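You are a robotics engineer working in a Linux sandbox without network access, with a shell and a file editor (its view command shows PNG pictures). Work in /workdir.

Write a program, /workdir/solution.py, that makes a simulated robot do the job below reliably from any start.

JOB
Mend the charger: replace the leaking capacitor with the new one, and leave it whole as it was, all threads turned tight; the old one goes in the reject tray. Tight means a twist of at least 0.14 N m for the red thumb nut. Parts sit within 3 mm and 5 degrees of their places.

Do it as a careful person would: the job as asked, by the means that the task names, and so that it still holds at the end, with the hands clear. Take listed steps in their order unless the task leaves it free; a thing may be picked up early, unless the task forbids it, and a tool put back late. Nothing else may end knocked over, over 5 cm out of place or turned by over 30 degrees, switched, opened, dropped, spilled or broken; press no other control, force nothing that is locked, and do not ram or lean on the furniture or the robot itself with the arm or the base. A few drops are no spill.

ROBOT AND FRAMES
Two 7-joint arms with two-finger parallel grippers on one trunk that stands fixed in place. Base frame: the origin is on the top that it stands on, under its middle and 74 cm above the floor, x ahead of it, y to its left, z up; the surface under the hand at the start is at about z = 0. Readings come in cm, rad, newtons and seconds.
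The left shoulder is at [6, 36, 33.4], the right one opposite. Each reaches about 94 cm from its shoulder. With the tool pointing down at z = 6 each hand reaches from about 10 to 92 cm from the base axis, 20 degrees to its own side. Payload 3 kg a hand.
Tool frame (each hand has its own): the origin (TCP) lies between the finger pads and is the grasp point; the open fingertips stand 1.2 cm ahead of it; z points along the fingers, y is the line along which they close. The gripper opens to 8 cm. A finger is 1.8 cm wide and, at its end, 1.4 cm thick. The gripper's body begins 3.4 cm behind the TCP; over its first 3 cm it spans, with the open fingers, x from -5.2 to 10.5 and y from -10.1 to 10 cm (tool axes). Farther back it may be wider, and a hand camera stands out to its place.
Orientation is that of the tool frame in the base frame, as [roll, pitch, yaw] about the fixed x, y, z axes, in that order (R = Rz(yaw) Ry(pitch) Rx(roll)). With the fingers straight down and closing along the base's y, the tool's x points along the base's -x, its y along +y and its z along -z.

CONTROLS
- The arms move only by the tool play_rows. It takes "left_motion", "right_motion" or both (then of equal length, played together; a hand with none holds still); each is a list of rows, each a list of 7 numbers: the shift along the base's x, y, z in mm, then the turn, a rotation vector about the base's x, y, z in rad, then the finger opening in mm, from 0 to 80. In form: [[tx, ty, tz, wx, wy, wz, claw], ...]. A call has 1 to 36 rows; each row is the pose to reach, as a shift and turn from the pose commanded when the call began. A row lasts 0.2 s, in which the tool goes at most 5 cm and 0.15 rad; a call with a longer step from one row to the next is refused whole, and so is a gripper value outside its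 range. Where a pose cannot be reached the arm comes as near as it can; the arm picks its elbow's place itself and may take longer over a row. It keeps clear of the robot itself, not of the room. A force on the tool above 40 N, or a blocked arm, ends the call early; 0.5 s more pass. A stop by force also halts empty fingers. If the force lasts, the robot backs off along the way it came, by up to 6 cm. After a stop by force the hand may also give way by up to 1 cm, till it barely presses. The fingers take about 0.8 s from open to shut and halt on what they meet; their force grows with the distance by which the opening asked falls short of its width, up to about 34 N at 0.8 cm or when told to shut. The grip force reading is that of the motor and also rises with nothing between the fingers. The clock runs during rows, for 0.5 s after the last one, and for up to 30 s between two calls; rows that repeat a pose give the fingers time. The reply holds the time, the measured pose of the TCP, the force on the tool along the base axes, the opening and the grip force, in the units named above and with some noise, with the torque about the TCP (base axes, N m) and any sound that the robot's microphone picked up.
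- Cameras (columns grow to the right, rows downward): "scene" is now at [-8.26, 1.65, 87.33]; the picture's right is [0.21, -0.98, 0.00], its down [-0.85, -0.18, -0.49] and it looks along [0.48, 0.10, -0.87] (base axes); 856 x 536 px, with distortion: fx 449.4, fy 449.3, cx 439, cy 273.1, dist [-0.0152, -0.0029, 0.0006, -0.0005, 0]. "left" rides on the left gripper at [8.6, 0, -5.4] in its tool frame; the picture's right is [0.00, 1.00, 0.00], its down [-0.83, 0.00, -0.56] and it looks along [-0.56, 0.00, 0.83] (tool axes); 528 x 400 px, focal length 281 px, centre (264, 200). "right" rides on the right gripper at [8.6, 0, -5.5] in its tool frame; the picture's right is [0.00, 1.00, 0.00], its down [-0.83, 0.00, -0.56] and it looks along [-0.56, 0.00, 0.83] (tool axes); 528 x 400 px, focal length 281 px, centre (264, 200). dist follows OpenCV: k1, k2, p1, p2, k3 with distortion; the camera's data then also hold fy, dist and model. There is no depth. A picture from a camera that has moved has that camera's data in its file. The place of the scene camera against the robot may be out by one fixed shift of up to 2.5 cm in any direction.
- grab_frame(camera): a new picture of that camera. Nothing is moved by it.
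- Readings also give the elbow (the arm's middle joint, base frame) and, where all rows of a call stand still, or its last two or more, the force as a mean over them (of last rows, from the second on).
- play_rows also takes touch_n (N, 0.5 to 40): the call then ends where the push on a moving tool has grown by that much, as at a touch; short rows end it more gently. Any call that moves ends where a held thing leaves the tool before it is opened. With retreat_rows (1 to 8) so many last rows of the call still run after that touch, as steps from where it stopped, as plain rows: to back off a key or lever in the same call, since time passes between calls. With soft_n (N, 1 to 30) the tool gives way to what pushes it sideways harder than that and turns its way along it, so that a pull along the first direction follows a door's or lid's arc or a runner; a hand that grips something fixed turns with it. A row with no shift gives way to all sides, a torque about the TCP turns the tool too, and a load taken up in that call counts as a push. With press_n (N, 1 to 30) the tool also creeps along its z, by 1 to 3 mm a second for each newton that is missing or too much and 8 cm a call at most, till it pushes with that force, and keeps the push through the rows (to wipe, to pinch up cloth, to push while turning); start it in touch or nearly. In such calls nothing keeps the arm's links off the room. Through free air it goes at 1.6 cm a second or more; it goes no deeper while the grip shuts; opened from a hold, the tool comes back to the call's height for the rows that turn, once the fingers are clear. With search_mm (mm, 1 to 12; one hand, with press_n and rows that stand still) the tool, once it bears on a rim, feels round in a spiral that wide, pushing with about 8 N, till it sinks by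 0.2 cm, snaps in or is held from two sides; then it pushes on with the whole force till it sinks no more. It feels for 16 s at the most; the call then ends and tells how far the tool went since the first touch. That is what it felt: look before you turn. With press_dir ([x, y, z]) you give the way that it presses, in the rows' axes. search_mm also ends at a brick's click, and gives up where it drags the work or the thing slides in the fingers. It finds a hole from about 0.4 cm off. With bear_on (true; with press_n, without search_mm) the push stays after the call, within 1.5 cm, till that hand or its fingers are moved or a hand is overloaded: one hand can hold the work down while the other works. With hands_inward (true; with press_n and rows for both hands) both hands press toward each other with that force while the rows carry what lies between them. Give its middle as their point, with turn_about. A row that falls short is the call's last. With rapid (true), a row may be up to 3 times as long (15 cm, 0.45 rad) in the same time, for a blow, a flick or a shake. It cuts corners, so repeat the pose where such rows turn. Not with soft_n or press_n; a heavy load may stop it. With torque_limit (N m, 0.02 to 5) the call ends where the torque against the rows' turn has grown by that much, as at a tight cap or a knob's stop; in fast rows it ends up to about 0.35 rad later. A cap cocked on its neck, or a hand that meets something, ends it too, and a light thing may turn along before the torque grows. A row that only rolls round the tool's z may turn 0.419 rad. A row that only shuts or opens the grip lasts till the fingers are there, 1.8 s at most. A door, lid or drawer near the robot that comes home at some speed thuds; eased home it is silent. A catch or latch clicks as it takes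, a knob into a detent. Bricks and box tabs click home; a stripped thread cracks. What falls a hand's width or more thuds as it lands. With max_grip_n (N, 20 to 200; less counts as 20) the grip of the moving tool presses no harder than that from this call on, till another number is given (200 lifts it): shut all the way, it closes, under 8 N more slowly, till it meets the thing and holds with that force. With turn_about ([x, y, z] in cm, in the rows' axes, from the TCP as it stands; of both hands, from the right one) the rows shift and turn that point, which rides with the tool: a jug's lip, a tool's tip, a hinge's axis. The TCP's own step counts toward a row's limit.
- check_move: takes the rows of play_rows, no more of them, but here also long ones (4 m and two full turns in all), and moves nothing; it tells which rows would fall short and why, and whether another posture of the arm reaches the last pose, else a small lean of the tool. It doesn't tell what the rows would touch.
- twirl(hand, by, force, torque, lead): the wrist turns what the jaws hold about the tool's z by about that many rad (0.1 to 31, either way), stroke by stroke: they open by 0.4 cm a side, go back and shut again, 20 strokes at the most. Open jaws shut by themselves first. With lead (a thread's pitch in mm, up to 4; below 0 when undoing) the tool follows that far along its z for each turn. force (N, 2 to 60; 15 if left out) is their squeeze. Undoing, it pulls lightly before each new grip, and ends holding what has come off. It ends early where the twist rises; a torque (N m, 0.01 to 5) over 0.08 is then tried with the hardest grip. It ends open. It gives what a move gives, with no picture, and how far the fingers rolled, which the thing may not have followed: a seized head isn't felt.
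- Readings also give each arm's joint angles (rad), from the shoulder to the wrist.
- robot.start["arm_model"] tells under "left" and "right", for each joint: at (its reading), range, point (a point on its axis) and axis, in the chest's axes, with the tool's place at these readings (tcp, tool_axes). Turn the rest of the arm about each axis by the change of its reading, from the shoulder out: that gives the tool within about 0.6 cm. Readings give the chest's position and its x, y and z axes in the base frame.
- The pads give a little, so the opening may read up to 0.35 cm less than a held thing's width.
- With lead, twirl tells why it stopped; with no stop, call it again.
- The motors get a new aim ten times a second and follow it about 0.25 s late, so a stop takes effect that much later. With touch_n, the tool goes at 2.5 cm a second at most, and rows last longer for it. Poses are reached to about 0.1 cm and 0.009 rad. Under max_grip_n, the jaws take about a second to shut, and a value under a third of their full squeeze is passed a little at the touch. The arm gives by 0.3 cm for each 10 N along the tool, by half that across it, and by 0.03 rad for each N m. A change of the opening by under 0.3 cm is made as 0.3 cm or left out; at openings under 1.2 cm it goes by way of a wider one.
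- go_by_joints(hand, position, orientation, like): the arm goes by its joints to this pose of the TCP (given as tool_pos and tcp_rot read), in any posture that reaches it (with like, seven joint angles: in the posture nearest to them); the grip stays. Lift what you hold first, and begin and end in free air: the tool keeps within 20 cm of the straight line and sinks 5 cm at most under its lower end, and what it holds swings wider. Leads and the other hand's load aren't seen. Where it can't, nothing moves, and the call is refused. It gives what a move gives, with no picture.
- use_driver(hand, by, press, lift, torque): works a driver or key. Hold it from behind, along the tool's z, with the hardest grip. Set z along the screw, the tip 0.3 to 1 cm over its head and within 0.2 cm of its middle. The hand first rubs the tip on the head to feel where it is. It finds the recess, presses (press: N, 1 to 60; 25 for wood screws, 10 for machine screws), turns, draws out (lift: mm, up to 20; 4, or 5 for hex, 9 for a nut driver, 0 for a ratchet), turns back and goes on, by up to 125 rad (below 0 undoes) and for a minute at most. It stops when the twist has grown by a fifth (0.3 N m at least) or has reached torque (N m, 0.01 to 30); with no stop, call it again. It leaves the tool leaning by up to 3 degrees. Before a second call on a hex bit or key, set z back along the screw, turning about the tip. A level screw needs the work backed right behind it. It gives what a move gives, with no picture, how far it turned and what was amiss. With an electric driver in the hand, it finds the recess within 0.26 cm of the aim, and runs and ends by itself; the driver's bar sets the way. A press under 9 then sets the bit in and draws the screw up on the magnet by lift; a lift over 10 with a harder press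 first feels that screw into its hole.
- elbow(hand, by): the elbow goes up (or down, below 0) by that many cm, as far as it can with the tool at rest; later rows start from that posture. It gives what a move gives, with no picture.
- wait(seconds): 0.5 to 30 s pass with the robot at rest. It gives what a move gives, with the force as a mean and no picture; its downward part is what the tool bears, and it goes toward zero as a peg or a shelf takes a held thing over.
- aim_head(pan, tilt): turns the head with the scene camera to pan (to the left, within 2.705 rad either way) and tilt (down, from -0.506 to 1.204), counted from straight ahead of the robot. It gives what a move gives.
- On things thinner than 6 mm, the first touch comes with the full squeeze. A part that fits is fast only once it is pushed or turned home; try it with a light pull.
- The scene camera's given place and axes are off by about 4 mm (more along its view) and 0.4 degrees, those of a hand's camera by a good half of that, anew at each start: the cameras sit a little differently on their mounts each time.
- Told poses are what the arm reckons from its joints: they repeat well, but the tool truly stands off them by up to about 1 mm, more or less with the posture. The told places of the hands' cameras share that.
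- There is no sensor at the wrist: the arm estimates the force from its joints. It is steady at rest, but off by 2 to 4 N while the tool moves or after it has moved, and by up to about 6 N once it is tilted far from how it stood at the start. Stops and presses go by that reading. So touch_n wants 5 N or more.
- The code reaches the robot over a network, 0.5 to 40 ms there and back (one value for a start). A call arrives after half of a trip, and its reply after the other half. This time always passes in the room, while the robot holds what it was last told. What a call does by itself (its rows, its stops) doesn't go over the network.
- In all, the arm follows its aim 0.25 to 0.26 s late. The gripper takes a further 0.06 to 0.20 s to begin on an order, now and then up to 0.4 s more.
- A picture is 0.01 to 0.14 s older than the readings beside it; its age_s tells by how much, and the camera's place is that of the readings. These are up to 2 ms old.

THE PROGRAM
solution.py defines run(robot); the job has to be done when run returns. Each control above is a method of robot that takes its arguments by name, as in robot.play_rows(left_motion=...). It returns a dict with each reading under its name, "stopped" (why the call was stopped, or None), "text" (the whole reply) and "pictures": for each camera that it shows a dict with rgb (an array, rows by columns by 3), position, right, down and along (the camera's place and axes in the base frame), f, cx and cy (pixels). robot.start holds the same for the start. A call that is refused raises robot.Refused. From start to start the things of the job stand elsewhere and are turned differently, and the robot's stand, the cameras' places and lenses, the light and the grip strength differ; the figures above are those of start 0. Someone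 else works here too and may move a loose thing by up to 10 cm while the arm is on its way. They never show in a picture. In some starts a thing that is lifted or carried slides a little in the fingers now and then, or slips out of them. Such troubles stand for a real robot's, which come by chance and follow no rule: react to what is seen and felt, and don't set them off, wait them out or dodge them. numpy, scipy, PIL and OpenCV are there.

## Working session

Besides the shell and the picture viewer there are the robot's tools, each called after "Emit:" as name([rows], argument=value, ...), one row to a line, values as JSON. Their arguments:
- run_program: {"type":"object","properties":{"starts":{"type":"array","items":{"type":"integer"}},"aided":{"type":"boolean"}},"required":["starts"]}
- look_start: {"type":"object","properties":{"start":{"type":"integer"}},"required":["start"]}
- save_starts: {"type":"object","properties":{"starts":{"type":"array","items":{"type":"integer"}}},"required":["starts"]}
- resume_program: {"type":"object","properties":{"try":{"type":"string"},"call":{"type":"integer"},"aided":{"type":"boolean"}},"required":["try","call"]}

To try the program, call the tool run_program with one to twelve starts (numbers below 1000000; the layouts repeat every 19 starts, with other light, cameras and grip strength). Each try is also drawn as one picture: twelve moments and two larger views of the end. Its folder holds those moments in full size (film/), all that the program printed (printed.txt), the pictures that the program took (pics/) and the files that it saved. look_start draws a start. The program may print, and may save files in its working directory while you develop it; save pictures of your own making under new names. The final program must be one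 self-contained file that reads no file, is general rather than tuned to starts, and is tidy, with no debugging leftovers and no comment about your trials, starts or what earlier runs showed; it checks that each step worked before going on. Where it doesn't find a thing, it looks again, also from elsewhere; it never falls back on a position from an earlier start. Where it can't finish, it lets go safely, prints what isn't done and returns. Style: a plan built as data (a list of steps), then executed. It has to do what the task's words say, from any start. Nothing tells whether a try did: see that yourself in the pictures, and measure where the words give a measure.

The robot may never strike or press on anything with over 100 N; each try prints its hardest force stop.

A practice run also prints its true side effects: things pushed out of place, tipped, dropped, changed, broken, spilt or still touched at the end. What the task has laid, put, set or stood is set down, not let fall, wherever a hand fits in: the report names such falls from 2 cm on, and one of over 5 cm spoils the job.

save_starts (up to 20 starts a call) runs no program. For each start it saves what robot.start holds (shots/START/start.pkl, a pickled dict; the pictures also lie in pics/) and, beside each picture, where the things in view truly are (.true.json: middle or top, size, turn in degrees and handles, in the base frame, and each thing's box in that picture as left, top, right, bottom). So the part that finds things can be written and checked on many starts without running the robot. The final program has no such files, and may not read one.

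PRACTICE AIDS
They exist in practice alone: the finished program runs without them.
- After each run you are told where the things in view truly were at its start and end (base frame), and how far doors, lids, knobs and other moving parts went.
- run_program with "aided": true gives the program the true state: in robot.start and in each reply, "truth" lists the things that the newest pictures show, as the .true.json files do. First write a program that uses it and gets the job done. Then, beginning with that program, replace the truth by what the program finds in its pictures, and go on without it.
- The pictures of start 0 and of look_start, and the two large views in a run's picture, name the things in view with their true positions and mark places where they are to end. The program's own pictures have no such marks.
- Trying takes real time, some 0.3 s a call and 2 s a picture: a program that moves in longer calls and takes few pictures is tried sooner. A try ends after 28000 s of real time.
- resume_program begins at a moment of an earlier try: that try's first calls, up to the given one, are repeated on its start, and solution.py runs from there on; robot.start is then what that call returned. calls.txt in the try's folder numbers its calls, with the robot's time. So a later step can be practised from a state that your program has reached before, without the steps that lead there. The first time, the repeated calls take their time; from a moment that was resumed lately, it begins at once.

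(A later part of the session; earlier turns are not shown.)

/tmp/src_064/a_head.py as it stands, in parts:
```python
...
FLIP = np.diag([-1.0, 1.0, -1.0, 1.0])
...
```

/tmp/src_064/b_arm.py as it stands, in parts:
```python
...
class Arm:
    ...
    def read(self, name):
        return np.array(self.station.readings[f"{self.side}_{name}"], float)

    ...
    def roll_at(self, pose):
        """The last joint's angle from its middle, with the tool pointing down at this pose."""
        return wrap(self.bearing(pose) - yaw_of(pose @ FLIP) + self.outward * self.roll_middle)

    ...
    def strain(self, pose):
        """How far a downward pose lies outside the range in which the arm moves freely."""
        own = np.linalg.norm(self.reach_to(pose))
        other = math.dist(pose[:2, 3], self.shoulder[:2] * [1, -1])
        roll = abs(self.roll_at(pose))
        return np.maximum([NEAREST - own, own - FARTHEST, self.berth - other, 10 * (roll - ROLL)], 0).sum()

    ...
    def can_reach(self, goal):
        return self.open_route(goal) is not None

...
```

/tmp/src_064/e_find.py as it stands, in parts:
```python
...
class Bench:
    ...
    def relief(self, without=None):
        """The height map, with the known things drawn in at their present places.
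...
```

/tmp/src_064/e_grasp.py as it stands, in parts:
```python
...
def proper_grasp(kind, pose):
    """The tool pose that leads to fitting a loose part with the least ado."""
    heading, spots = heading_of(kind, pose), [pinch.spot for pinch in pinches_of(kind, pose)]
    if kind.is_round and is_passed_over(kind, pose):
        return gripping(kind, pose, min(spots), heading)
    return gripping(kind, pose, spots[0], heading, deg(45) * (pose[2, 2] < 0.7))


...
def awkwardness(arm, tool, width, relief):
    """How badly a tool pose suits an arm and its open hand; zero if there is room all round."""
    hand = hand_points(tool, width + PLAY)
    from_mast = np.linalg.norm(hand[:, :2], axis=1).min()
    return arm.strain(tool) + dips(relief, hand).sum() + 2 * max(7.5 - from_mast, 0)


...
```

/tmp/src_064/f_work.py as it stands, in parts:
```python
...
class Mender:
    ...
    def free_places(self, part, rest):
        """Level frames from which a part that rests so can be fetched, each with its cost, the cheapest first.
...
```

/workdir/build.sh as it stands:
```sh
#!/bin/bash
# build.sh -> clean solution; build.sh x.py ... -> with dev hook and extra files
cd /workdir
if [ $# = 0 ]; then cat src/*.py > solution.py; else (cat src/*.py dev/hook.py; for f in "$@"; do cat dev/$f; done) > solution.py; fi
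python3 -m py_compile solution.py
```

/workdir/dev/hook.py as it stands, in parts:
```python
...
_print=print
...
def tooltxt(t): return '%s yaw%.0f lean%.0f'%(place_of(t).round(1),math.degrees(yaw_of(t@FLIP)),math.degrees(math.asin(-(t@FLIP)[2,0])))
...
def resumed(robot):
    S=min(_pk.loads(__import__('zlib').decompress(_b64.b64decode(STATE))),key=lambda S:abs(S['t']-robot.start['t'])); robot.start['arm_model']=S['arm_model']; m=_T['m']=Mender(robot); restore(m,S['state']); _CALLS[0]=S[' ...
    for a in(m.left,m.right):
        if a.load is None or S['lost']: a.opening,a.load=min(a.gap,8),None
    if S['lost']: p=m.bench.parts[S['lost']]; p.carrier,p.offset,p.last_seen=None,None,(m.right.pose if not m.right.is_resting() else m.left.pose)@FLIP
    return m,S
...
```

```bash
cd /workdir; cat dev/lg.sh; cat dev/hook.py; ls runs/064_start156 | head -30; cat runs/064_start156/printed.txt | head -60
```

```text
#!/bin/bash
# lg.sh RUN from to : log lines by call number
awk -v a=$2 -v b=$3 '{n=substr($1,2)+0; if(n>=a&&n<=b) print}' /workdir/runs/$1/log.txt | sed -e 's/^\[\([0-9]*\) [0-9]*\] */\1 /' -e 's/  */ /g' -e 's/stopped in row [0-9]* ([a-z]* hand): //' -e 's/While trying to [^:]*: //' -e 's/ tilt0.0//' -e 's/out of reach, approached as far as the arm can/OOR/' | cut -c1-${4:-170}

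# ---- dev hook
import pickle as _pk, time as _time, sys as _sys, traceback as _tb, base64 as _b64
np.set_printoptions(precision=2, suppress=True, linewidth=170)
_N=[0]; _CALLS=[0]; _T={}
NAMES={'charger':'charger','reject tray':'reject tray','old capacitor':'leaking capacitor','new capacitor':'new capacitor','board':'regulator board','guard':'slotted guard','first sleeve':'spacer sleeve','second sleeve':'spacer sleeve','first nut':'red thumb nut','second nut':'red thumb nut'}
def extra(r):
    std=('t:','left_','right_','chest','head pan','left joints','right joints')
    return ' | '.join(l for l in r['text'].split('\n') if l and not l.startswith(std))
_print=print
def log(*a):
    with open('log.txt','a') as f: _print('[%d %.0f]'%(_CALLS[0],_T.get('t',0)),*a,file=f)
def print(*a): log('***',*a); _print(_CALLS[0],*[str(x)[:150] for x in a])
_call=Station.call
def _dev_call(self,control,**k):
    r=_call(self,control,**k); _CALLS[0]+=1; _T['t']=self.readings['t']; _T['st']=self
    if control not in('grab_frame','check_move'): open('joints.txt','a').write('%d %s %s\n'%(_CALLS[0],control[:5],' '.join('%s %s'%(np.round(r[h+'_tool_pos']),np.round(r[h+'_joint angles'],1)) for h in('right','left'))))
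    if control=='grab_frame': _T['truth']=r.get('truth')
    elif control!='check_move' and (r.get('stopped') or 'heard' in r['text'] or control=='twirl' or 'press_n' in k or 'out of reach' in r['text']):
        h=k.get('hand') or ('left' if 'left_motion' in k else 'right')
        log('  ',control,'z%.2f'%r[h+'_tool_pos'][2],'F',r[h+'_contact_force'],'gap',r[h+'_finger_gap'],extra(r).replace('the force on the tool changed by as much as was asked','TOUCH').split('; the commanded pose')[0][:300],'T%s'%r[h+'_torque'] if control=='twirl' else '')
    return r
Station.call=_dev_call
_look=Arm.look
def _dev_look(self):
    v=_look(self); _N[0]+=1; f=_sys._getframe(1); pic=self.station.readings['pictures'][self.side]
    tag='/'.join(g.function for g in __import__('inspect').stack(0)[1:5])
    d=dict(pic={k:x for k,x in pic.items() if k!='rgb'},side=self.side,pose=self.pose,gap=self.gap,mount=self.mount.copy(),white=self.white,truth=_T.get('truth'),t=_T['t'],call=_CALLS[0],tag=tag,step=_T.get('step'),state=snap(_T['m']) if 'm' in _T else None,png=cv2.imencode('.png',pic['rgb'])[1])
    _pk.dump(d,open('v%03d.pkl'%_N[0],'wb'))
    return v
Arm.look=_dev_look
def err(part):
    if part.offset is None: return 'unknown'
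    m=carry(part.pose,[0,-3.2,5.6]) if part.kind is CHARGER else part.middle
    ts=[t for t in _T.get('truth') or [] if t['name']==NAMES[part.name] and 'centre' in t]
    s='%s yaw%.1f tilt%.1f'%(m,math.degrees(yaw_of(part.pose)),math.degrees(math.acos(np.clip(part.pose[2,2],-1,1))))
    if ts:
        t=min(ts,key=lambda t:np.linalg.norm(m-t['centre'])); s+=' err%s true %s/%s'%(m-t['centre'],t['yaw'],t['tilt'])
    return s
def after(name,say):
    f=getattr(Mender,name)
    def g(self,*a,**k):
        r=f(self,*a,**k); log('  ',name,say(self,r,*a)); return r
    setattr(Mender,name,g)
def holdof(p):
    h=FLIP@p.offset if abs(p.offset[2,2])>.5 else p.offset; return 'hold%s rot%s'%(place_of(p.offset),np.degrees(turn_of(h)).round(1))
after('find',lambda m,r,p:p.name+' '+err(p))
after('gauge',lambda m,r,p,*a:holdof(p)+' s%.2f '%_T['sup']+err(p))
after('examine',lambda m,r,p,spot,lo:'%s at %s %s '%(p.name,spot.round(),_T.get('sight'))+err(p))
_sight=Bench.sightings
def _ds(self,t,vs,near=None):
    t0=_time.process_time(); r=_sight(self,t,vs,near); _T['sight']=' '.join('s%.2f/m%.0f/t%.0f/z%.1f'%(f.support,f.merit,math.degrees(tilt_of(f.pose)),lowest(t.kind,f.pose)) for f in r[:3])+' n%d %.0fs'%(len(r),_time.process_time()-t0); return r
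Bench.sightings=_ds
after('gauge_blades',lambda m,r,p:'%s hold%s spin%.1f '%(p.carrier.side,place_of(p.offset),math.degrees(yaw_of((FLIP if p.carrier is m.right else turn(y=deg(90)))@p.offset)))+err(p))
def tooltxt(t): return '%s yaw%.0f lean%.0f'%(place_of(t).round(1),math.degrees(yaw_of(t@FLIP)),math.degrees(math.asin(-(t@FLIP)[2,0])))
after('choose_grasp',lambda m,r,p,d:'%s %s w%.1f %s awk%.1f'%(r.arm.side,r.use,r.width,tooltxt(r.tool),awkwardness(r.arm,r.tool,r.width,m.bench.relief(without=p))))
after('choose_place',lambda m,r,p,pose,rest:'%s tilt%.0f rest%.0f'%(tooltxt(r@pose@inverse(p.offset)),math.degrees(tilt_of(pose)),math.degrees(tilt_of(rest))))
after('place_in_tray',lambda m,r,p:tooltxt(r@inverse(p.offset)))
after('set_down',lambda m,r,p:'%s s%.2f '%(p.name,_T['sup'])+err(p))
after('take',lambda m,r,a,p:holdof(p)+' gap%.2f'%a.gap)
_wring=Arm.wring
def _dw(self):
    L=[]; mv=self.move
    def m2(*a,**k): mv(*a,**k); L.append('%.2f/%.2f'%(self.read('torque')[2],self.gap))
    self.move=m2
    try: r=_wring(self)
    finally: del self.move
    log('   wring %.2f'%r,' '.join(L[10:]),'idle %.2f'%np.mean([float(x.split('/')[0]) for x in L[:10]])); return r
Arm.wring=_dw
def things(m): return {'charger':m.bench.charger,'reject tray':m.bench.tray,**m.bench.parts}
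_fit=fit
def fit(*a,**k):
    r=_fit(*a,**k); _T['sup']=r.support; return r
after('confirm',lambda m,r,p,v:'%s d%s dyaw%.1f s%.2f'%(p.name,place_of(r)-place_of(p.pose),math.degrees(yaw_of(r@inverse(p.pose))),_T['sup']))
after('slide_home',lambda m,r,p,g:'%s left %.2f F%s'%(p.name,r,m.right.read('contact_force')))
def snap(m,full=False):
    nm=lambda c:None if c is None else getattr(c,'side',None) or c.name
    return dict(things={k:(nm(p.carrier),p.offset) for k,p in things(m).items()},parking={k:p.parking for k,p in things(m).items()},last={k:p.last_seen for k,p in things(m).items()},heights=np.packbits(m.bench.clear) if full else None,arms={a.side:(a.mount,a.white,a.opening,nm(a.load)) for a in(m.left,m.right)})
def set_heights(b,h): b.clear=np.unpackbits(h).reshape(b.clear.shape)>0 if h.ndim==1 else np.array([h<=z for z in LEVELS])
after('calibrate_left',lambda m,r:'s%.2f L%s R%s'%(_T['sup'],m.left.mount*[1,1,1,57,57,57],m.right.mount*[1,1,1,57,57,57]))
def restore(m,s):
    by={**things(m),'left':m.left,'right':m.right,None:None}
    for k,(c,o) in s['things'].items(): by[k].carrier,by[k].offset,by[k].parking=by[c],o,s['parking'][k]
    for k,(mo,w,op,l) in s['arms'].items(): a=by[k]; a.mount,a.white,a.opening,a.load=mo,w,op,by[l]
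    for k,x in s.get('last',{}).items(): by[k].last_seen=x
    set_heights(m.bench,s['heights'])
def resumed(robot):
    S=min(_pk.loads(__import__('zlib').decompress(_b64.b64decode(STATE))),key=lambda S:abs(S['t']-robot.start['t'])); robot.start['arm_model']=S['arm_model']; m=_T['m']=Mender(robot); restore(m,S['state']); _CALLS[0]=S['call']
    for a in(m.left,m.right):
        if a.load is None or S['lost']: a.opening,a.load=min(a.gap,8),None
    if S['lost']: p=m.bench.parts[S['lost']]; p.carrier,p.offset,p.last_seen=None,None,(m.right.pose if not m.right.is_resting() else m.left.pose)@FLIP
    return m,S
_carry_out=carry_out
def carry_out(m,step):
    _T['m']=m; i=_T['step']=PLAN.index(step) if step in PLAN else 99
    _pk.dump(dict(state=snap(m,True),call=_CALLS[0],arm_model=m.right.station.readings['arm_model']),open('s%02d.pkl'%i,'wb'))
    if i==4: log(str({n[:8]:p.parking is not None and (*place_of(p.parking)[:2].round().astype(int).tolist(),round(math.degrees(yaw_of(p.parking)))) for n,p in m.bench.parts.items()}))
    log('STEP',i,step.words,'j',m.right.read('joint angles')[[0,1,2,6]].round(1))
    return _carry_out(m,step)
def steps(m,a,b=None):
    for s in PLAN[a:b]:
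        if not carry_out(m,s): return print('gave up')
_run=run
def guarded(f,*a):
    try: f(*a)
    except Exception as e: log(_tb.format_exc()); print('CRASH',repr(e)[:200],_tb.extract_tb(e.__traceback__)[-1][1:3])
def run(robot): guarded(_run,robot)
calls.txt
film
film.png
joints.txt
log.txt
pics
printed.txt
s00.pkl
s01.pkl
s02.pkl
s03.pkl
s04.pkl
s05.pkl
s06.pkl
s07.pkl
s08.pkl
s09.pkl
s10.pkl
s11.pkl
s12.pkl
s13.pkl
s99.pkl
solution.py
v001.pkl
v002.pkl
v003.pkl
v004.pkl
v005.pkl
v006.pkl
v007.pkl
447 While trying to put the board back: the board cannot be taken the right way.
570 While trying to put the board back: the board cannot be taken the right way.
687 While trying to put the board back: the board slipped out of the fingers.
748 While trying to put the board back: the board is nowhere to be seen.
795 While trying to put the board back: the board is nowhere to be seen.
842 While trying to put the board back: the board is nowhere to be seen.
889 While trying to put the board back: the board is nowhere to be seen.
936 While trying to put the board back: the board is nowhere to be seen.
936 Not done: put the board back; put the second sleeve back; put the first sleeve back; put the guard back; turn the second thumb nut tight; turn the fir
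```

```bash
cd /workdir; cat dev/state.py dev/res.py dev/far.py; ls dev
```

```text
# state.py RUN:CALL:STEP[:LAST[:lost part]] ... -> dev/st.py with the states embedded (state of the last picture up to that call, or of the step's start)
import sys,pickle,base64,zlib,glob,re
out=[]
for a in sys.argv[1:]:
    r,call,step,last,lost=(a.split(':')+['',''])[:5]; r='/workdir/runs/'+r; call=int(call)
    S=max((s for s in(pickle.load(open(f,'rb')) for f in sorted(glob.glob(r+'/s[0-9]*.pkl'))) if s['call']<=call),key=lambda s:s['call'])
    for f in sorted(glob.glob(r+'/v*.pkl')):
        d=pickle.load(open(f,'rb'))
        if S['call']<d['call']<=call: S['state']={**d['state'],'heights':S['state']['heights']}
    t=[l for l in open(r+'/calls.txt') if re.match(r'\s*%d\b'%call,l)][0]; print(a,t.strip()[:100])
    S.update(call=call,step=int(step),last=int(last) if last else None,lost=lost.replace('_',' '),t=float(re.search(r'([0-9.]+) ?s',t).group(1))); out.append(S)
open('/workdir/dev/st.py','w').write('STATE=%r\n'%base64.b64encode(zlib.compress(pickle.dumps(out))))

def _res(robot):
    m,S=resumed(robot); m.recover(); steps(m,S['step'],S['last'] and S['last']+1)
def run(robot): guarded(_res,robot)
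def run(robot):
    m,S=resumed(robot); _T['m']=m; part=m.bench.parts['board']; m.find(part)
    kind,relief=part.kind,m.bench.relief(without=part)
    cv2.imwrite('relief.png',cv2.resize(cv2.applyColorMap((np.sqrt(relief/30)*255).astype(np.uint8),cv2.COLORMAP_JET)[::-1,::-1],None,fx=4,fy=4,interpolation=0))
    own=piled_up(np.zeros_like(relief),part.solids)
    for arm in (m.right,m.left):
        G=sorted(((awkwardness(arm,t,w,relief)+dips(own,carry(t,HAND_BODY)).sum(),i,t,w) for i,(t,w,f) in enumerate(all_grasps(kind,part.pose))))
        for c,i,t,w in G[:13:2]:
            h=hand_points(t,w+PLAY); d=dips(relief,h)
            _print(arm.side,'%.0f'%c,tooltxt(t),w,'strain %.1f dips %.0f own %.1f'%(arm.strain(t),d.sum(),dips(own,carry(t,HAND_BODY)).sum()),h[d.argmax()].round(),m.can_reach(arm,t))
bare.py
bare2.py
bl.py
bl2.py
bl3.py
ce.py
cf.py
cz.py
d1.py
d2.py
d5.py
d6.py
d7.py
d8.py
d9.py
drift.py
ds.py
e1.py
e2.py
e3.py
e4.py
e5.py
ed.py
ev.py
ev2.py
ev3.py
ev4.py
far.py
flip.py
full.py
ga.py
hook.py
hue.py
hue2.py
jl.py
lg.sh
lib0.py
maps.py
mont.py
mp.py
nuts.py
park.py
pk.py
r1.py
res.py
roll.py
see.py
sg.py
sl.py
slides.py
st.py
state.py
sv.py
tr.py
tz.py
unused.py
vis.py
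```

```bash
cd /workdir; dev/lg.sh 064_start156 0 200 | grep -v twirl | cut -c1-200 | tail -32; echo ...; dev/lg.sh 064_start156 200 760 200
```

```text
78 find charger [25.94 20.12 5.6 ] yaw90.0 err[-0.06 0.12 -0. ] true -90.0/0
82 confirm charger d[-0.04 -0.03 0. ] dyaw0.0 s0.76
90 take hold[ 0.12 -0. 2.36] rot[ 0.1 0. 149.4] gap2.11
96 choose_place [21.1 6.1 2.4] yaw45 lean-0 tilt0 rest0
100 play_rows z1.87 F [1.1, -0.5, 1.3] gap 2.07 TOUCH 
103 set_down first nut s0.90 [21.02 6.1 0.67] yaw46.0 err[-0.08 0.1 -0.03] true 98.0/0
103 STEP 5 undo the second thumb nut j [0.8 0.4 0.3 0.8]
107 find charger [25.94 20.09 5.6 ] yaw89.7 err[-0.06 0.09 -0. ] true -90.0/0
111 confirm charger d[-0.07 -0.02 0. ] dyaw0.2 s0.79
119 take hold[ 0.12 -0. 2.38] rot[ -0.4 -0. 169.7] gap1.99
122 elbow z16.24 F [1.0, 0.1, 0.1] gap 1.95 right hand OOR: row 1 
125 choose_place [30. 8.1 2.4] yaw90 lean0 tilt0 rest0
129 play_rows z1.89 F [0.5, 0.0, 1.2] gap 1.95 TOUCH 
132 set_down second nut s0.78 [29.94 8.18 0.68] yaw91.1 err[-0.06 0.08 -0.02] true -112.0/0
132 STEP 6 lift off the guard j [ 1.1 0.4 -0.1 -0.6]
136 find charger [25.92 20.11 5.6 ] yaw89.8 err[-0.08 0.11 -0. ] true -90.0/0
140 confirm charger d[-0.04 -0.08 0. ] dyaw0.1 s0.84
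143 take hold[ 0.03 -0. 1.68] rot[-0. -0.1 -0. ] gap5.46
157 choose_place [ 16. -10. 1.7] yaw150 lean0 tilt0 rest0
161 play_rows z1.63 F [0.0, 0.3, 0.5] gap 5.46 TOUCH 
164 set_down guard s0.81 [ 16.05 -10.01 0.8 ] yaw149.9 err[-0.15 -0.01 -0. ] true -30.0/0
164 STEP 7 lift off the first sleeve j [-0.7 -0.3 2.3 -2.4]
165 elbow z4.58 F [0.7, 0.0, 1.0] gap 6.94 right hand OOR: row 1 
172 find charger [25.89 20.1 5.6 ] yaw90.0 err[-0.11 0.1 -0. ] true -90.0/0
176 confirm charger d[-0. 0.05 0. ] dyaw0.1 s0.75
179 take hold[-0.04 0. 2.17] rot[-0. -0.2 0.4] gap1.44
184 choose_place [15. 5. 2.2] yaw60 lean0 tilt0 rest0
188 play_rows z2.17 F [0.1, -0.7, 0.7] gap 1.44 TOUCH 
191 set_down first sleeve s0.99 [14.87 4.97 1.6 ] yaw61.7 err[-0.03 0.07 0. ] true -120.0/0
191 STEP 8 lift off the second sleeve j [1. 0.3 0.3 0.5]
195 find charger [25.9 20.12 5.6 ] yaw89.9 err[-0.1 0.12 -0. ] true -90.0/0
199 confirm charger d[ 0.01 -0.09 0. ] dyaw0.1 s0.49
...
202 take hold[-0.01 0. 2.23] rot[0. 0.3 0. ] gap1.40
207 choose_place [ 28. -14. 2.2] yaw15 lean-0 tilt0 rest0
211 play_rows z2.20 F [-0.3, -0.5, 1.9] gap 1.36 TOUCH 
214 set_down second sleeve s0.97 [ 27.92 -13.92 1.6 ] yaw13.2 err[-0.08 0.08 0. ] true 177.0/0
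214 STEP 9 lift off the board j [0.6 0.1 0.1 0.7]
218 find charger [25.92 20.09 5.6 ] yaw89.9 err[-0.08 0.09 -0. ] true -90.0/0
222 confirm charger d[-0.03 -0.04 0. ] dyaw0.1 s0.72
225 take hold[-0.04 0. 1.8 ] rot[ 0. -0. 0.] gap2.96
230 choose_place [ 16.1 -10. 3.4] yaw150 lean0 tilt0 rest0
233 confirm guard d[0.01 0.01 0. ] dyaw0.1 s0.84
235 play_rows z3.44 F [0.3, 0.3, 1.9] gap 2.96 TOUCH 
238 set_down board s0.79 [ 16.1 -10. 2.8] yaw149.8 err[-0.1 -0. -0.1] true -30.0/0
238 STEP 10 put the leaking capacitor in the reject tray j [-0.5 -0.1 2. -2. ]
245 find reject tray [29.14 -1.86 1.4 ] yaw74.1 err[-0.06 0.04 -0. ] true -106.0/0
249 find charger [25.85 20.13 5.6 ] yaw90.2 err[-0.15 0.13 -0. ] true -90.0/0
253 confirm charger d[ 0.11 -0.08 0. ] dyaw-0.2 s0.71
256 take hold[ 0.01 -0. 3.65] rot[0. 0.1 0.1] gap2.89
257 play_rows z7.59 F [0.5, 0.3, 0.2] gap 2.89 heard: pop 
261 place_in_tray [29.1 -2.1 4.4] yaw74 lean20
264 confirm reject tray d[0.02 0.03 0. ] dyaw0.1 s0.93
266 play_rows z4.60 F [1.5, 0.9, 2.4] gap 2.89 TOUCH 
272 find reject tray [29.14 -1.86 1.4 ] yaw74.1 err[-0.06 0.04 -0. ] true -106.0/0
272 STEP 11 gather what has gone astray j [ 0.9 -0.2 0.1 -0.6]
272 STEP 12 plug in the new capacitor j [ 0.9 -0.2 0.1 -0.6]
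276 find charger [25.89 20.12 5.6 ] yaw90.0 err[-0.11 0.12 -0. ] true -90.0/0
280 find new capacitor [14.99 -2.16 1.5 ] yaw-46.6 tilt90.0 err[-0.21 -0.06 0. ] true 16.0/90
289 choose_grasp left pass it over w2.9 [16. -1.8 1.7] yaw-163 lean-0 awk0.3
293 confirm new capacitor d[ 0.07 -0.02 0. ] dyaw0.1 s0.80
296 take hold[ 0.67 -0. 0.19] rot[-127.1 -0. 127.4] gap2.85
301 gauge_blades left hold[ 0.78 -0.14 0.2 ] spin-179.3 [37.85 -1.05 28.7 ] yaw90.7 tilt45.1 err[-0.05 -0.25 0.2 ] true 91.0/45
306 take hold[-0.03 0. 3.63] rot[ -0.1 0.2 -34.1] gap2.89
309 gauge_blades right hold[-0.12 0.02 3.68] spin-34.6 [37.81 -0.9 28.74] yaw90.4 tilt44.9 err[-0.09 -0.1 0.24] true 91.0/45
319 gauge hold[-0.07 0.04 3.59] rot[ -0.1 0.3 -34.6] s0.91 [22.65 20.05 14.97] yaw89.8 tilt0.2 err[-0.15 0.05 -0.03] true 90.0/0
319 confirm charger d[-0.05 -0.05 0. ] dyaw-0.1 s0.90
322 play_rows z6.83 F [0.3, 0.6, 1.8] gap 2.89 TOUCH 
322 slide_home new capacitor left 0.79 F[0.3 0.6 1.8]
323 play_rows z6.14 F [0.7, 0.7, 1.2] gap 2.89 the right tool went since the first touch: [-0.02, -0.09, -0.64] | heard: snap | it sank and bears again, or is held from two sides 
325 STEP 13 put the board back j [ 1.1 0.5 0.2 -0.8]
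329 find charger [25.88 20.08 5.6 ] yaw90.1 err[-0.12 0.08 -0. ] true -90.0/0
333 find board [16.06 -9.97 2.8 ] yaw149.6 err[-0.14 0.03 -0.1 ] true -30.0/0
340 choose_grasp right move it w4.1 [ 16.1 -10. 4.4] yaw60 lean25 awk0.0
342 elbow z17.94 F [1.2, 0.3, 1.1] gap 5.58 right hand OOR: row 1 
345 confirm board d[ 0.01 -0.02 0. ] dyaw-0.0 s0.73
350 take hold[-1.16 0. 2.62] rot[-19.5 -19.5 88.5] gap3.94
352 choose_place [ 16.1 -10. 4.5] yaw60 lean25 tilt0 rest0
355 confirm guard d[0.08 0.26 0. ] dyaw0.2 s0.66
357 play_rows z4.51 F [1.2, 0.7, 2.5] gap 3.94 TOUCH 
360 set_down board s0.55 [15.77 -9.73 2.8 ] yaw151.1 err[-0.03 0.07 -0.1 ] true -29.0/0
364 find board [15.78 -9.75 2.8 ] yaw150.9 err[-0.02 0.05 -0.1 ] true -29.0/0
371 choose_grasp right move it w4.1 [15.8 -9.8 4.4] yaw61 lean25 awk0.0
373 elbow z17.95 F [0.7, 0.7, 0.6] gap 5.62 right hand OOR: row 1 
376 confirm board d[-0.03 -0.01 0. ] dyaw0.4 s0.75
381 take hold[-1.25 -0. 2.54] rot[-19.6 -19.6 88.4] gap3.94
383 choose_place [ 16. -10. 4.4] yaw60 lean25 tilt0 rest0
386 confirm guard d[0.14 0.21 0. ] dyaw0.1 s0.64
388 play_rows z4.41 F [1.7, 1.0, 1.1] gap 3.94 TOUCH 
391 set_down board s0.74 [ 15.92 -10.07 2.8 ] yaw150.6 err[-0.08 0.03 -0.1 ] true -29.0/0
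395 find board [ 15.97 -10.05 2.8 ] yaw150.5 err[-0.03 0.05 -0.1 ] true -29.0/0
399 choose_grasp right move it w4.1 [ 16. -10. 4.4] yaw61 lean25 awk0.0
401 elbow z18.00 F [0.9, -0.1, 0.1] gap 5.54 right hand OOR: row 1 
404 confirm board d[-0.06 -0.02 0. ] dyaw0.1 s0.79
409 take hold[-1.21 -0. 2.55] rot[-19.8 -19.8 88.4] gap3.94
411 choose_place [ 16. -10. 4.4] yaw60 lean25 tilt0 rest0
414 confirm guard d[0.14 0.18 0. ] dyaw0.1 s0.72
416 play_rows z4.42 F [1.1, 1.4, 1.8] gap 3.94 TOUCH 
419 set_down board s0.18 [15.55 -9.88 2.8 ] yaw150.8 err[-0.05 0.02 -0.1 ] true -29.0/0
423 find board [15.57 -9.89 2.8 ] yaw151.0 err[-0.03 0.01 -0.1 ] true -29.0/0
427 choose_grasp right move it w4.1 [15.6 -9.9 4.4] yaw61 lean25 awk0.0
429 elbow z18.00 F [-0.2, 0.2, 0.0] gap 5.62 right hand OOR: row 1 
432 confirm board d[ 0.01 -0. 0. ] dyaw-0.3 s0.75
437 take hold[-1.22 -0. 2.56] rot[-19.3 -19.3 88.5] gap3.94
439 choose_place [ 16. -10. 4.4] yaw60 lean25 tilt0 rest0
442 confirm guard d[0.16 0.17 0. ] dyaw0.2 s0.91
444 play_rows z4.43 F [1.6, 1.4, 2.4] gap 3.94 TOUCH 
447 set_down board s0.73 [ 15.91 -10. 2.8 ] yaw150.9 err[-0.09 0.1 -0.1 ] true -29.0/0
447 *** the board cannot be taken the right way.
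451 find charger [25.86 20.12 5.6 ] yaw90.1 err[-0.14 0.12 -0. ] true -90.0/0
455 find board [ 15.91 -10.04 2.8 ] yaw150.8 err[-0.09 0.06 -0.1 ] true -29.0/0
459 choose_grasp right move it w4.1 [ 15.9 -10. 4.4] yaw61 lean25 awk0.0
461 elbow z18.03 F [0.7, -0.4, 1.0] gap 5.54 right hand OOR: row 1 
464 confirm board d[-0.01 0.02 0. ] dyaw0.3 s0.78
469 take hold[-1.16 -0. 2.65] rot[-19.5 -19.5 88.5] gap3.94
471 choose_place [16.1 -9.9 4.5] yaw60 lean25 tilt0 rest0
474 confirm guard d[0.13 0.16 0. ] dyaw0.1 s0.80
476 play_rows z5.00 F [1.2, 1.7, 1.9] gap 3.9 TOUCH 
479 set_down board s0.78 [15.98 -9.84 2.8 ] yaw149.9 err[-0.12 0.06 -0.1 ] true -30.0/0
483 find board [16.05 -9.83 2.8 ] yaw149.9 err[-0.05 0.07 -0.1 ] true -30.0/0
490 choose_grasp right move it w4.1 [16.1 -9.8 4.4] yaw60 lean25 awk0.0
492 elbow z18.03 F [1.5, 0.8, 0.2] gap 5.62 right hand OOR: row 1 
495 confirm board d[-0.07 -0.03 0. ] dyaw0.2 s0.75
500 take hold[-1.17 -0. 2.65] rot[-19.9 -19.9 88.4] gap3.94
502 choose_place [16.2 -9.9 4.5] yaw60 lean25 tilt0 rest0
505 confirm guard d[0.25 0.03 0. ] dyaw0.2 s0.91
507 play_rows z4.53 F [1.7, 1.2, 1.7] gap 3.94 TOUCH 
510 set_down board s0.71 [16.08 -9.93 2.8 ] yaw150.8 err[-0.12 0.07 -0.1 ] true -29.0/0
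514 find board [16.11 -9.95 2.8 ] yaw150.7 err[-0.09 0.05 -0.1 ] true -29.0/0
521 choose_grasp right move it w4.1 [16.1 -9.9 4.4] yaw61 lean25 awk0.0
523 elbow z17.96 F [0.3, 0.2, 0.9] gap 5.62 right hand OOR: row 1 
526 confirm board d[-0.06 -0.04 0. ] dyaw0.3 s0.73
529 take hold[-1.26 -0. 2.62] rot[-19.8 -19.8 88.4] gap3.90
531 choose_place [ 16.2 -10. 4.5] yaw60 lean25 tilt0 rest0
534 confirm guard d[0.31 0.07 0. ] dyaw0.2 s0.86
536 play_rows z4.52 F [1.4, 0.1, 2.1] gap 3.9 TOUCH 
539 set_down board s0.75 [16.09 -9.92 2.8 ] yaw150.4 err[-0.01 0.08 -0.1 ] true -30.0/0
543 find board [16.1 -9.91 2.8 ] yaw150.2 err[ 0. 0.09 -0.1 ] true -30.0/0
550 choose_grasp right move it w4.1 [16.1 -9.9 4.4] yaw60 lean25 awk0.0
552 elbow z17.98 F [0.6, 1.1, 0.3] gap 5.62 right hand OOR: row 1 
555 confirm board d[-0.04 -0.04 0. ] dyaw0.2 s0.76
560 take hold[-1.16 -0. 2.66] rot[-19.4 -19.4 88.5] gap3.94
562 choose_place [16.2 -9.9 4.5] yaw60 lean25 tilt0 rest0
565 confirm guard d[0.29 0.05 0. ] dyaw0.2 s0.88
567 play_rows z4.49 F [1.1, 0.4, 1.7] gap 3.94 TOUCH 
570 set_down board s0.73 [16.11 -9.86 2.8 ] yaw150.1 err[-0.09 0.04 -0.1 ] true -30.0/0
570 *** the board cannot be taken the right way.
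574 find charger [25.87 20.12 5.6 ] yaw90.1 err[-0.13 0.12 -0. ] true -90.0/0
578 find board [16.14 -9.87 2.8 ] yaw150.1 err[-0.06 0.03 -0.1 ] true -30.0/0
585 choose_grasp right move it w4.1 [16.1 -9.9 4.4] yaw60 lean25 awk0.0
587 elbow z18.05 F [0.9, 0.5, 0.3] gap 5.62 right hand OOR: row 1 
590 confirm board d[-0.02 -0.01 0. ] dyaw-0.1 s0.72
594 take hold[-1.21 -0. 2.54] rot[-19.5 -19.5 88.5] gap3.94
596 choose_place [ 16.4 -10.1 4.4] yaw60 lean25 tilt0 rest0
599 confirm guard d[0.07 0.19 0. ] dyaw0.2 s0.92
601 play_rows z4.43 F [1.2, 0.9, 0.6] gap 3.94 TOUCH 
604 set_down board s0.71 [ 16.21 -10.18 2.8 ] yaw150.7 err[-0.09 0.12 -0.1 ] true -29.0/0
608 find board [ 16.25 -10.17 2.8 ] yaw150.5 err[-0.05 0.13 -0.1 ] true -29.0/0
612 choose_grasp right move it w4.1 [ 16.2 -10.2 4.4] yaw61 lean25 awk0.0
614 elbow z17.99 F [1.0, -0.1, 1.3] gap 5.62 right hand OOR: row 1 
617 confirm board d[-0.03 0. 0. ] dyaw0.0 s0.78
621 take hold[-1.16 -0. 2.58] rot[-19.7 -19.7 88.4] gap3.94
623 choose_place [ 16.4 -10.1 4.4] yaw60 lean25 tilt0 rest0
626 confirm guard d[-0.1 0.25 0. ] dyaw0.8 s0.85
628 play_rows z4.42 F [1.4, 1.6, 2.2] gap 3.94 TOUCH 
631 set_down board s0.75 [ 16.32 -10.08 2.8 ] yaw151.1 err[-0.08 0.02 -0.1 ] true -29.0/0
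635 find board [ 16.39 -10.1 2.8 ] yaw151.1 err[-0.01 -0. -0.1 ] true -29.0/0
642 choose_grasp right move it w4.1 [ 16.4 -10.1 4.4] yaw61 lean25 awk0.0
644 elbow z17.97 F [0.1, 0.8, 0.5] gap 5.54 right hand OOR: row 1 
647 confirm board d[-0.05 0.02 0. ] dyaw0.3 s0.72
652 take hold[-1.2 -0. 2.63] rot[-19.5 -19.5 88.5] gap3.94
654 choose_place [ 16.2 -10. 4.5] yaw61 lean25 tilt0 rest0
657 confirm guard d[0.08 0.26 0. ] dyaw0.1 s0.69
659 play_rows z4.48 F [1.7, 1.4, 3.5] gap 3.94 TOUCH 
662 set_down board s0.50 [16.09 -9.82 2.8 ] yaw150.9 err[-0.11 0.08 -0.1 ] true -29.0/0
666 find board [16.12 -9.82 2.8 ] yaw150.9 err[-0.08 0.08 -0.1 ] true -29.0/0
673 choose_grasp right move it w4.1 [16.1 -9.8 4.4] yaw61 lean25 awk0.0
675 elbow z18.01 F [0.6, 0.6, -0.1] gap 5.62 right hand OOR: row 1 
678 confirm board d[-0.05 0.01 0. ] dyaw0.1 s0.70
683 take hold[-1.17 -0. 2.56] rot[-19.7 -19.7 88.4] gap3.94
685 choose_place [ 16.2 -10. 4.4] yaw61 lean25 tilt0 rest0
687 play_rows z18.08 F [1.3, 1.7, 1.4] gap 3.16 the held thing left the tool 
687 *** the board slipped out of the fingers.
691 find charger [25.9 20.12 5.6 ] yaw90.1 err[-0.1 0.12 -0. ] true -90.0/0
697 elbow z18.00 F [0.6, 0.0, 0.5] gap 3.16 right hand OOR: row 1 
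702 elbow z17.96 F [0.8, 0.2, 1.4] gap 3.16 right hand OOR: row 1 
707 elbow z18.03 F [0.6, 0.1, 0.9] gap 3.16 right hand OOR: row 1 
736 elbow z17.98 F [0.7, 0.5, 0.8] gap 3.16 right hand OOR: row 1 
741 elbow z17.99 F [-0.1, -0.5, 1.3] gap 3.16 right hand OOR: row 1 
744 examine board at [ 24. -18. 4.] s0.15/m-23/t110/z0.8 s0.07/m-34/t116/z0.0 s0.07/m-36/t117/z1.3 n7 1s unknown
748 *** the board is nowhere to be seen.
752 find charger [25.89 20.12 5.6 ] yaw90.1 err[-0.11 0.12 -0. ] true -90.0/0
758 elbow z18.03 F [0.5, 0.6, 0.8] gap 3.16 right hand OOR: row 1 
```

View /workdir/runs/064_start156/film.png

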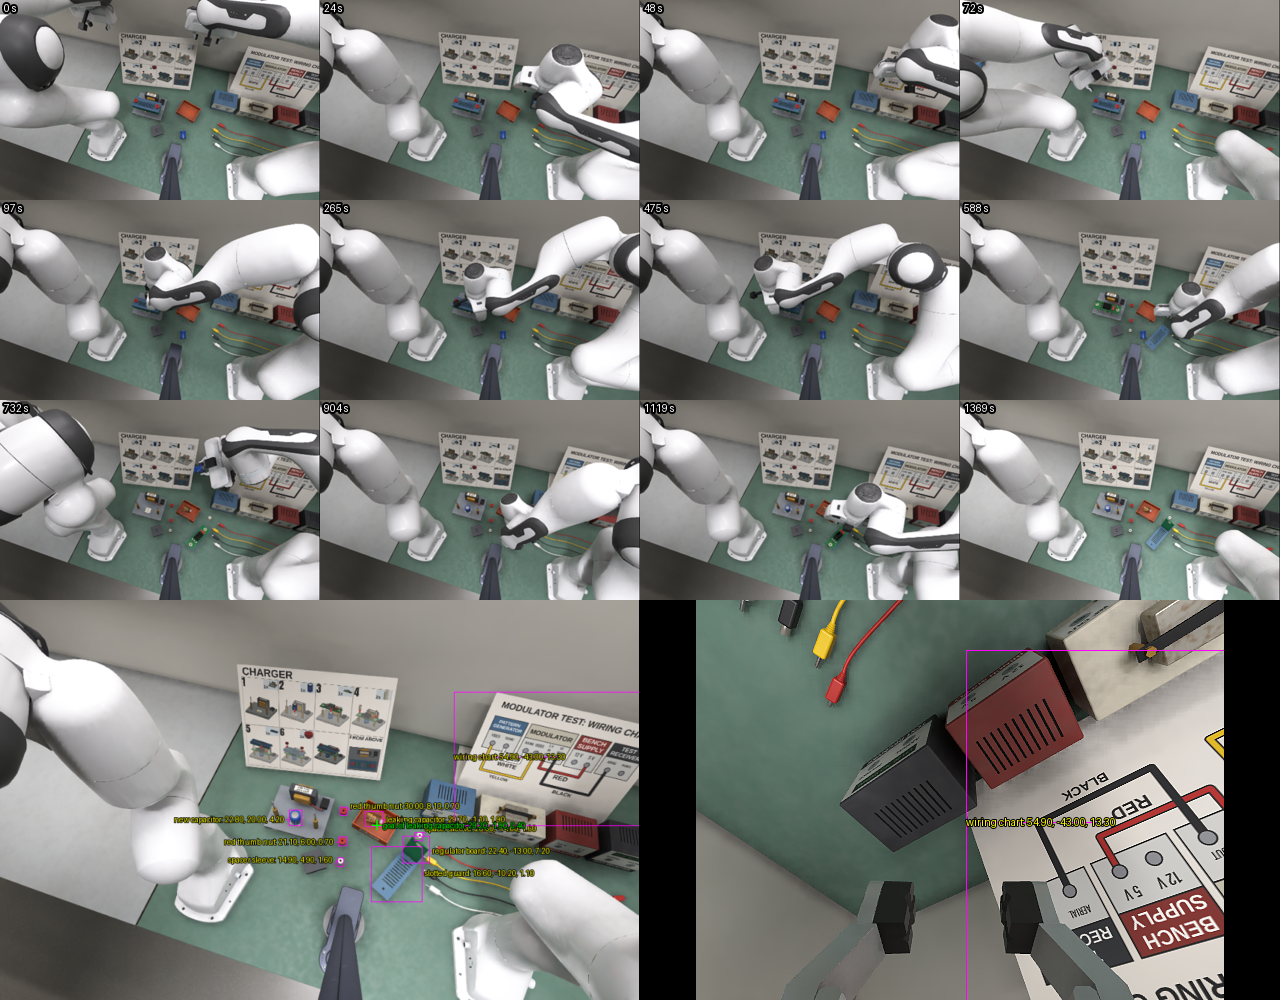

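```bash
cd /workdir; sed -n '/^15[0-9] /p;/^16[0-9] /p;/^23[0-9] /p;/^33[0-9] /p;/^34[0-9] /p' runs/064_start156/joints.txt | cut -c1-75; cat > dev/why.py <<'E'
def run(robot):
    m,S=resumed(robot); _T['m']=m; part=m.bench.parts['board']; arm=m.right
    tool=proper_grasp(part.kind,part.pose); relief=m.bench.relief(without=part)
    _print(tooltxt(tool),'awk',awkwardness(arm,tool,part.kind.width,relief),'strain',arm.strain(tool),'roll',arm.roll_at(tool),arm.read('joint angles'))
    c=arm.station.call
    def cc(control,**k):
        r=c(control,**k)
        if control=='check_move': _print(r['text'][:600])
        return r
    arm.station.call=cc
    _print(arm.can_reach(tool))
    for name in ('guard','board'):
        p=m.bench.parts[name]; rest=p.kind.rests[0]
        for cost,place in list(itertools.islice(m.free_places(p,rest),400))[::25]: _print(name,'%.1f'%cost,tooltxt(place@FLIP))
E
cd dev; python3 state.py 064_start156:333:13:13; cd ..; ./build.sh st.py why.py
```

```text
159 play_ [ 16. -10.   6.] [-0.7 -0.2  2.2  3.   1.1  0.2 -2.2] [-26.  74. 
160 play_ [ 16. -10.   4.] [-0.8 -0.3  2.4  2.9  1.5  0.2 -2.5] [-26.  74. 
161 play_ [ 16. -10.   2.] [-0.8 -0.4  2.4  2.8  1.6  0.3 -2.6] [-26.  74. 
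162 play_ [ 16. -10.   2.] [-0.8 -0.4  2.4  2.8  1.6  0.3 -2.6] [-26.  74. 
163 play_ [ 16. -10.   5.] [-0.7 -0.3  2.3  2.9  1.3  0.2 -2.4] [-26.  74. 
165 elbow [ 16. -10.   5.] [-1.  -0.2  2.5  2.9  1.2  0.1 -2.3] [-26.  74. 
167 play_ [49. -6. 37.] [-0.9 -0.6  1.3  2.1  0.6  1.3 -0.4] [-26.  74.  29
168 go_by [49. -6. 37.] [ 0.6 -0.1  0.   2.1  0.   1.2  0. ] [-26.  74.  29
232 play_ [ 16. -10.   7.] [-0.1 -0.2  1.5  3.   0.9  0.2 -2. ] [-26.  74. 
234 play_ [ 16. -10.   5.] [-0.7 -0.2  2.2  3.   1.2  0.2 -2.2] [-26.  74. 
235 play_ [ 16. -10.   3.] [-0.8 -0.3  2.4  2.9  1.5  0.2 -2.5] [-26.  74. 
236 play_ [ 16. -10.   3.] [-0.8 -0.3  2.4  2.9  1.5  0.2 -2.5] [-26.  74. 
237 play_ [ 16. -10.   6.] [-0.5 -0.1  2.   3.   0.9  0.1 -2. ] [-26.  74. 
332 play_ [ 18. -10.  18.] [ 1.6 -0.6 -0.6  3.  -0.6  0.7 -1.6] [-26.  74. 
341 play_ [ 18. -10.  18.] [ 1.6 -0.6 -0.6  3.  -0.6  0.7 -1.6] [-26.  74. 
342 elbow [ 18. -10.  18.] [ 1.6 -0.6 -0.6  3.  -0.6  0.7 -1.6] [-26.  74. 
344 play_ [ 16. -10.   8.] [ 1.4  0.  -0.3  2.8  0.1  0.7  0.1] [-26.  74. 
346 play_ [ 16. -10.   5.] [ 1.5  0.2 -0.3  2.8  0.2  0.6 -0. ] [-26.  74. 
347 play_ [ 16. -10.   4.] [ 1.5  0.2 -0.3  2.8  0.2  0.6 -0. ] [-26.  74. 
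348 play_ [ 16. -10.   4.] [ 1.5  0.2 -0.3  2.8  0.2  0.6 -0. ] [-26.  74. 
349 play_ [ 16. -10.   4.] [ 1.5  0.2 -0.3  2.8  0.2  0.6 -0. ] [-26.  74. 
064_start156:333:13:13 333 760.4 s grab_frame
```

Emit:
resume_program(try="runs/064_start156", call=333, aided=true)

```text
start 156: the program ran to its end; ended at 760 s after 3 calls; force stops 0; side effects: none; picture: runs/065_start156/film.png
truly, at the start (base frame, cm): regulator board middle [22.8, 20.0, 7.9], turned -90.0 degrees; slotted guard middle [22.8, 20.0, 9.5], turned -90.0 degrees; new capacitor middle [15.2, -2.1, 1.5], turned 16.0 degrees; red thumb nut middle [22.8, 25.8, 10.9], turned -90.0 degrees; red thumb nut middle [22.8, 14.2, 10.9], turned -90.0 degrees; leaking capacitor middle [22.8, 20.0, 4.2], turned -90.0 degrees; reject tray top [29.2, -1.9, 0.4], turned 74.0 degrees; charger leaflet middle [49.5, 22.4, 13.3], turned -81.0 degrees; reject tray middle [29.2, -1.9, 1.4], turned -106.0 degrees; charger middle [26.0, 20.0, 5.6], turned -90.0 degrees
truly, at the end (base frame, cm): regulator board middle [16.2, -10.0, 2.9], turned -30.0 degrees; spacer sleeve middle [14.9, 4.9, 1.6], turned -120.0 degrees; slotted guard middle [16.2, -10.0, 0.8], turned -30.0 degrees; new capacitor middle [22.8, 20.0, 4.2], turned 90.0 degrees; red thumb nut middle [30.0, 8.1, 0.7], turned -112.0 degrees; red thumb nut middle [21.1, 6.0, 0.7], turned 98.0 degrees; leaking capacitor middle [29.7, -1.1, 1.9], turned -6.0 degrees; black plug middle [18.7, -19.2, 0.7], turned -20.0 degrees; yellow plug middle [22.6, -18.4, 0.7], turned -20.0 degrees; white plug middle [15.0, -20.4, 0.7], turned -20.0 degrees; reject tray middle [29.2, -1.9, 1.4], turned -106.0 degrees; red plug middle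 [26.3, -21.2, 0.7], turned -20.0 degrees; capacitor holder middle [13.4, 12.0, 0.6], turned -56.0 degrees; charger middle [26.0, 20.0, 5.6], turned -90.0 degrees
[ 16.1 -10.    3.4] yaw150 lean-0 awk 0.6010454896261379 strain 0.6010454896261379 roll -0.6287043268813379 [ 1.61 -0.64 -0.64  3.04 -0.57  0.72 -1.62]
right hand would fall short: row 8, 9, 10, 11 (row 8: the arm would meet the robot's body; short by 1.8 cm and 0.0 rad; another posture of the arm reaches the last pose)
right hand would fall short: row 20, 21, 22, 23 (row 20: the arm would meet the robot's body; short by 1.8 cm and 0.0 rad; another posture of the arm reaches the last pose)
right hand would fall short: row 21, 22, 23, 24 (row 21: the arm would meet the robot's body; short by 1.8 cm and 0.0 rad; another posture of the arm reaches the last pose)
False
guard 14.4 [26. 37.  0.] yaw135 lean-0
guard 18.3 [26. 39.  0.] yaw60 lean-0
guard 24.5 [27. 39.  0.] yaw75 lean-0
guard 27.4 [25. 38.  0.] yaw180 lean-0
guard 38.1 [29. 36.  0.] yaw15 lean-0
guard 44.7 [29. 34.  0.] yaw0 lean-0
guard 48.8 [19.  6.  0.] yaw15 lean-0
guard 51.7 [17.  1.  0.] yaw90 lean-0
guard 52.8 [20.  4.  0.] yaw15 lean-0
guard 54.3 [27. 34.  0.] yaw30 lean-0
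guard 55.3 [19.  6.  0.] yaw60 lean-0
guard 56.7 [22.  4.  0.] yaw120 lean-0
guard 57.7 [12.  3.  0.] yaw165 lean-0
guard 58.8 [27. 39.  0.] yaw105 lean-0
guard 59.7 [20. -1.  0.] yaw0 lean-0
guard 62.1 [28. 39.  0.] yaw30 lean-0
board 2.4 [ 16.1 -10.    1.6] yaw150 lean-0
board 16.7 [27. 39.  0.] yaw45 lean-0
board 20.2 [29. 35.  0.] yaw15 lean-0
board 24.1 [29. 39.  0.] yaw45 lean-0
board 27.5 [29. 40.  0.] yaw120 lean-0
board 36.7 [24. 36.  0.] yaw135 lean-0
board 41.4 [20.  1.  0.] yaw75 lean-0
board 43.4 [18.  4.  0.] yaw15 lean-0
board 45.1 [21.  4.  0.] yaw75 lean-0
board 47.0 [17.  5.  0.] yaw165 lean-0
board 48.5 [26. 34.  0.] yaw45 lean-0
board 49.9 [20.  3.  0.] yaw30 lean-0
board 50.6 [15.  3.  0.] yaw60 lean-0
board 51.6 [21.  0.  0.] yaw60 lean-0
board 52.7 [15.  2.  0.] yaw120 lean-0
board 53.8 [18. -1.  0.] yaw45 lean-0
```

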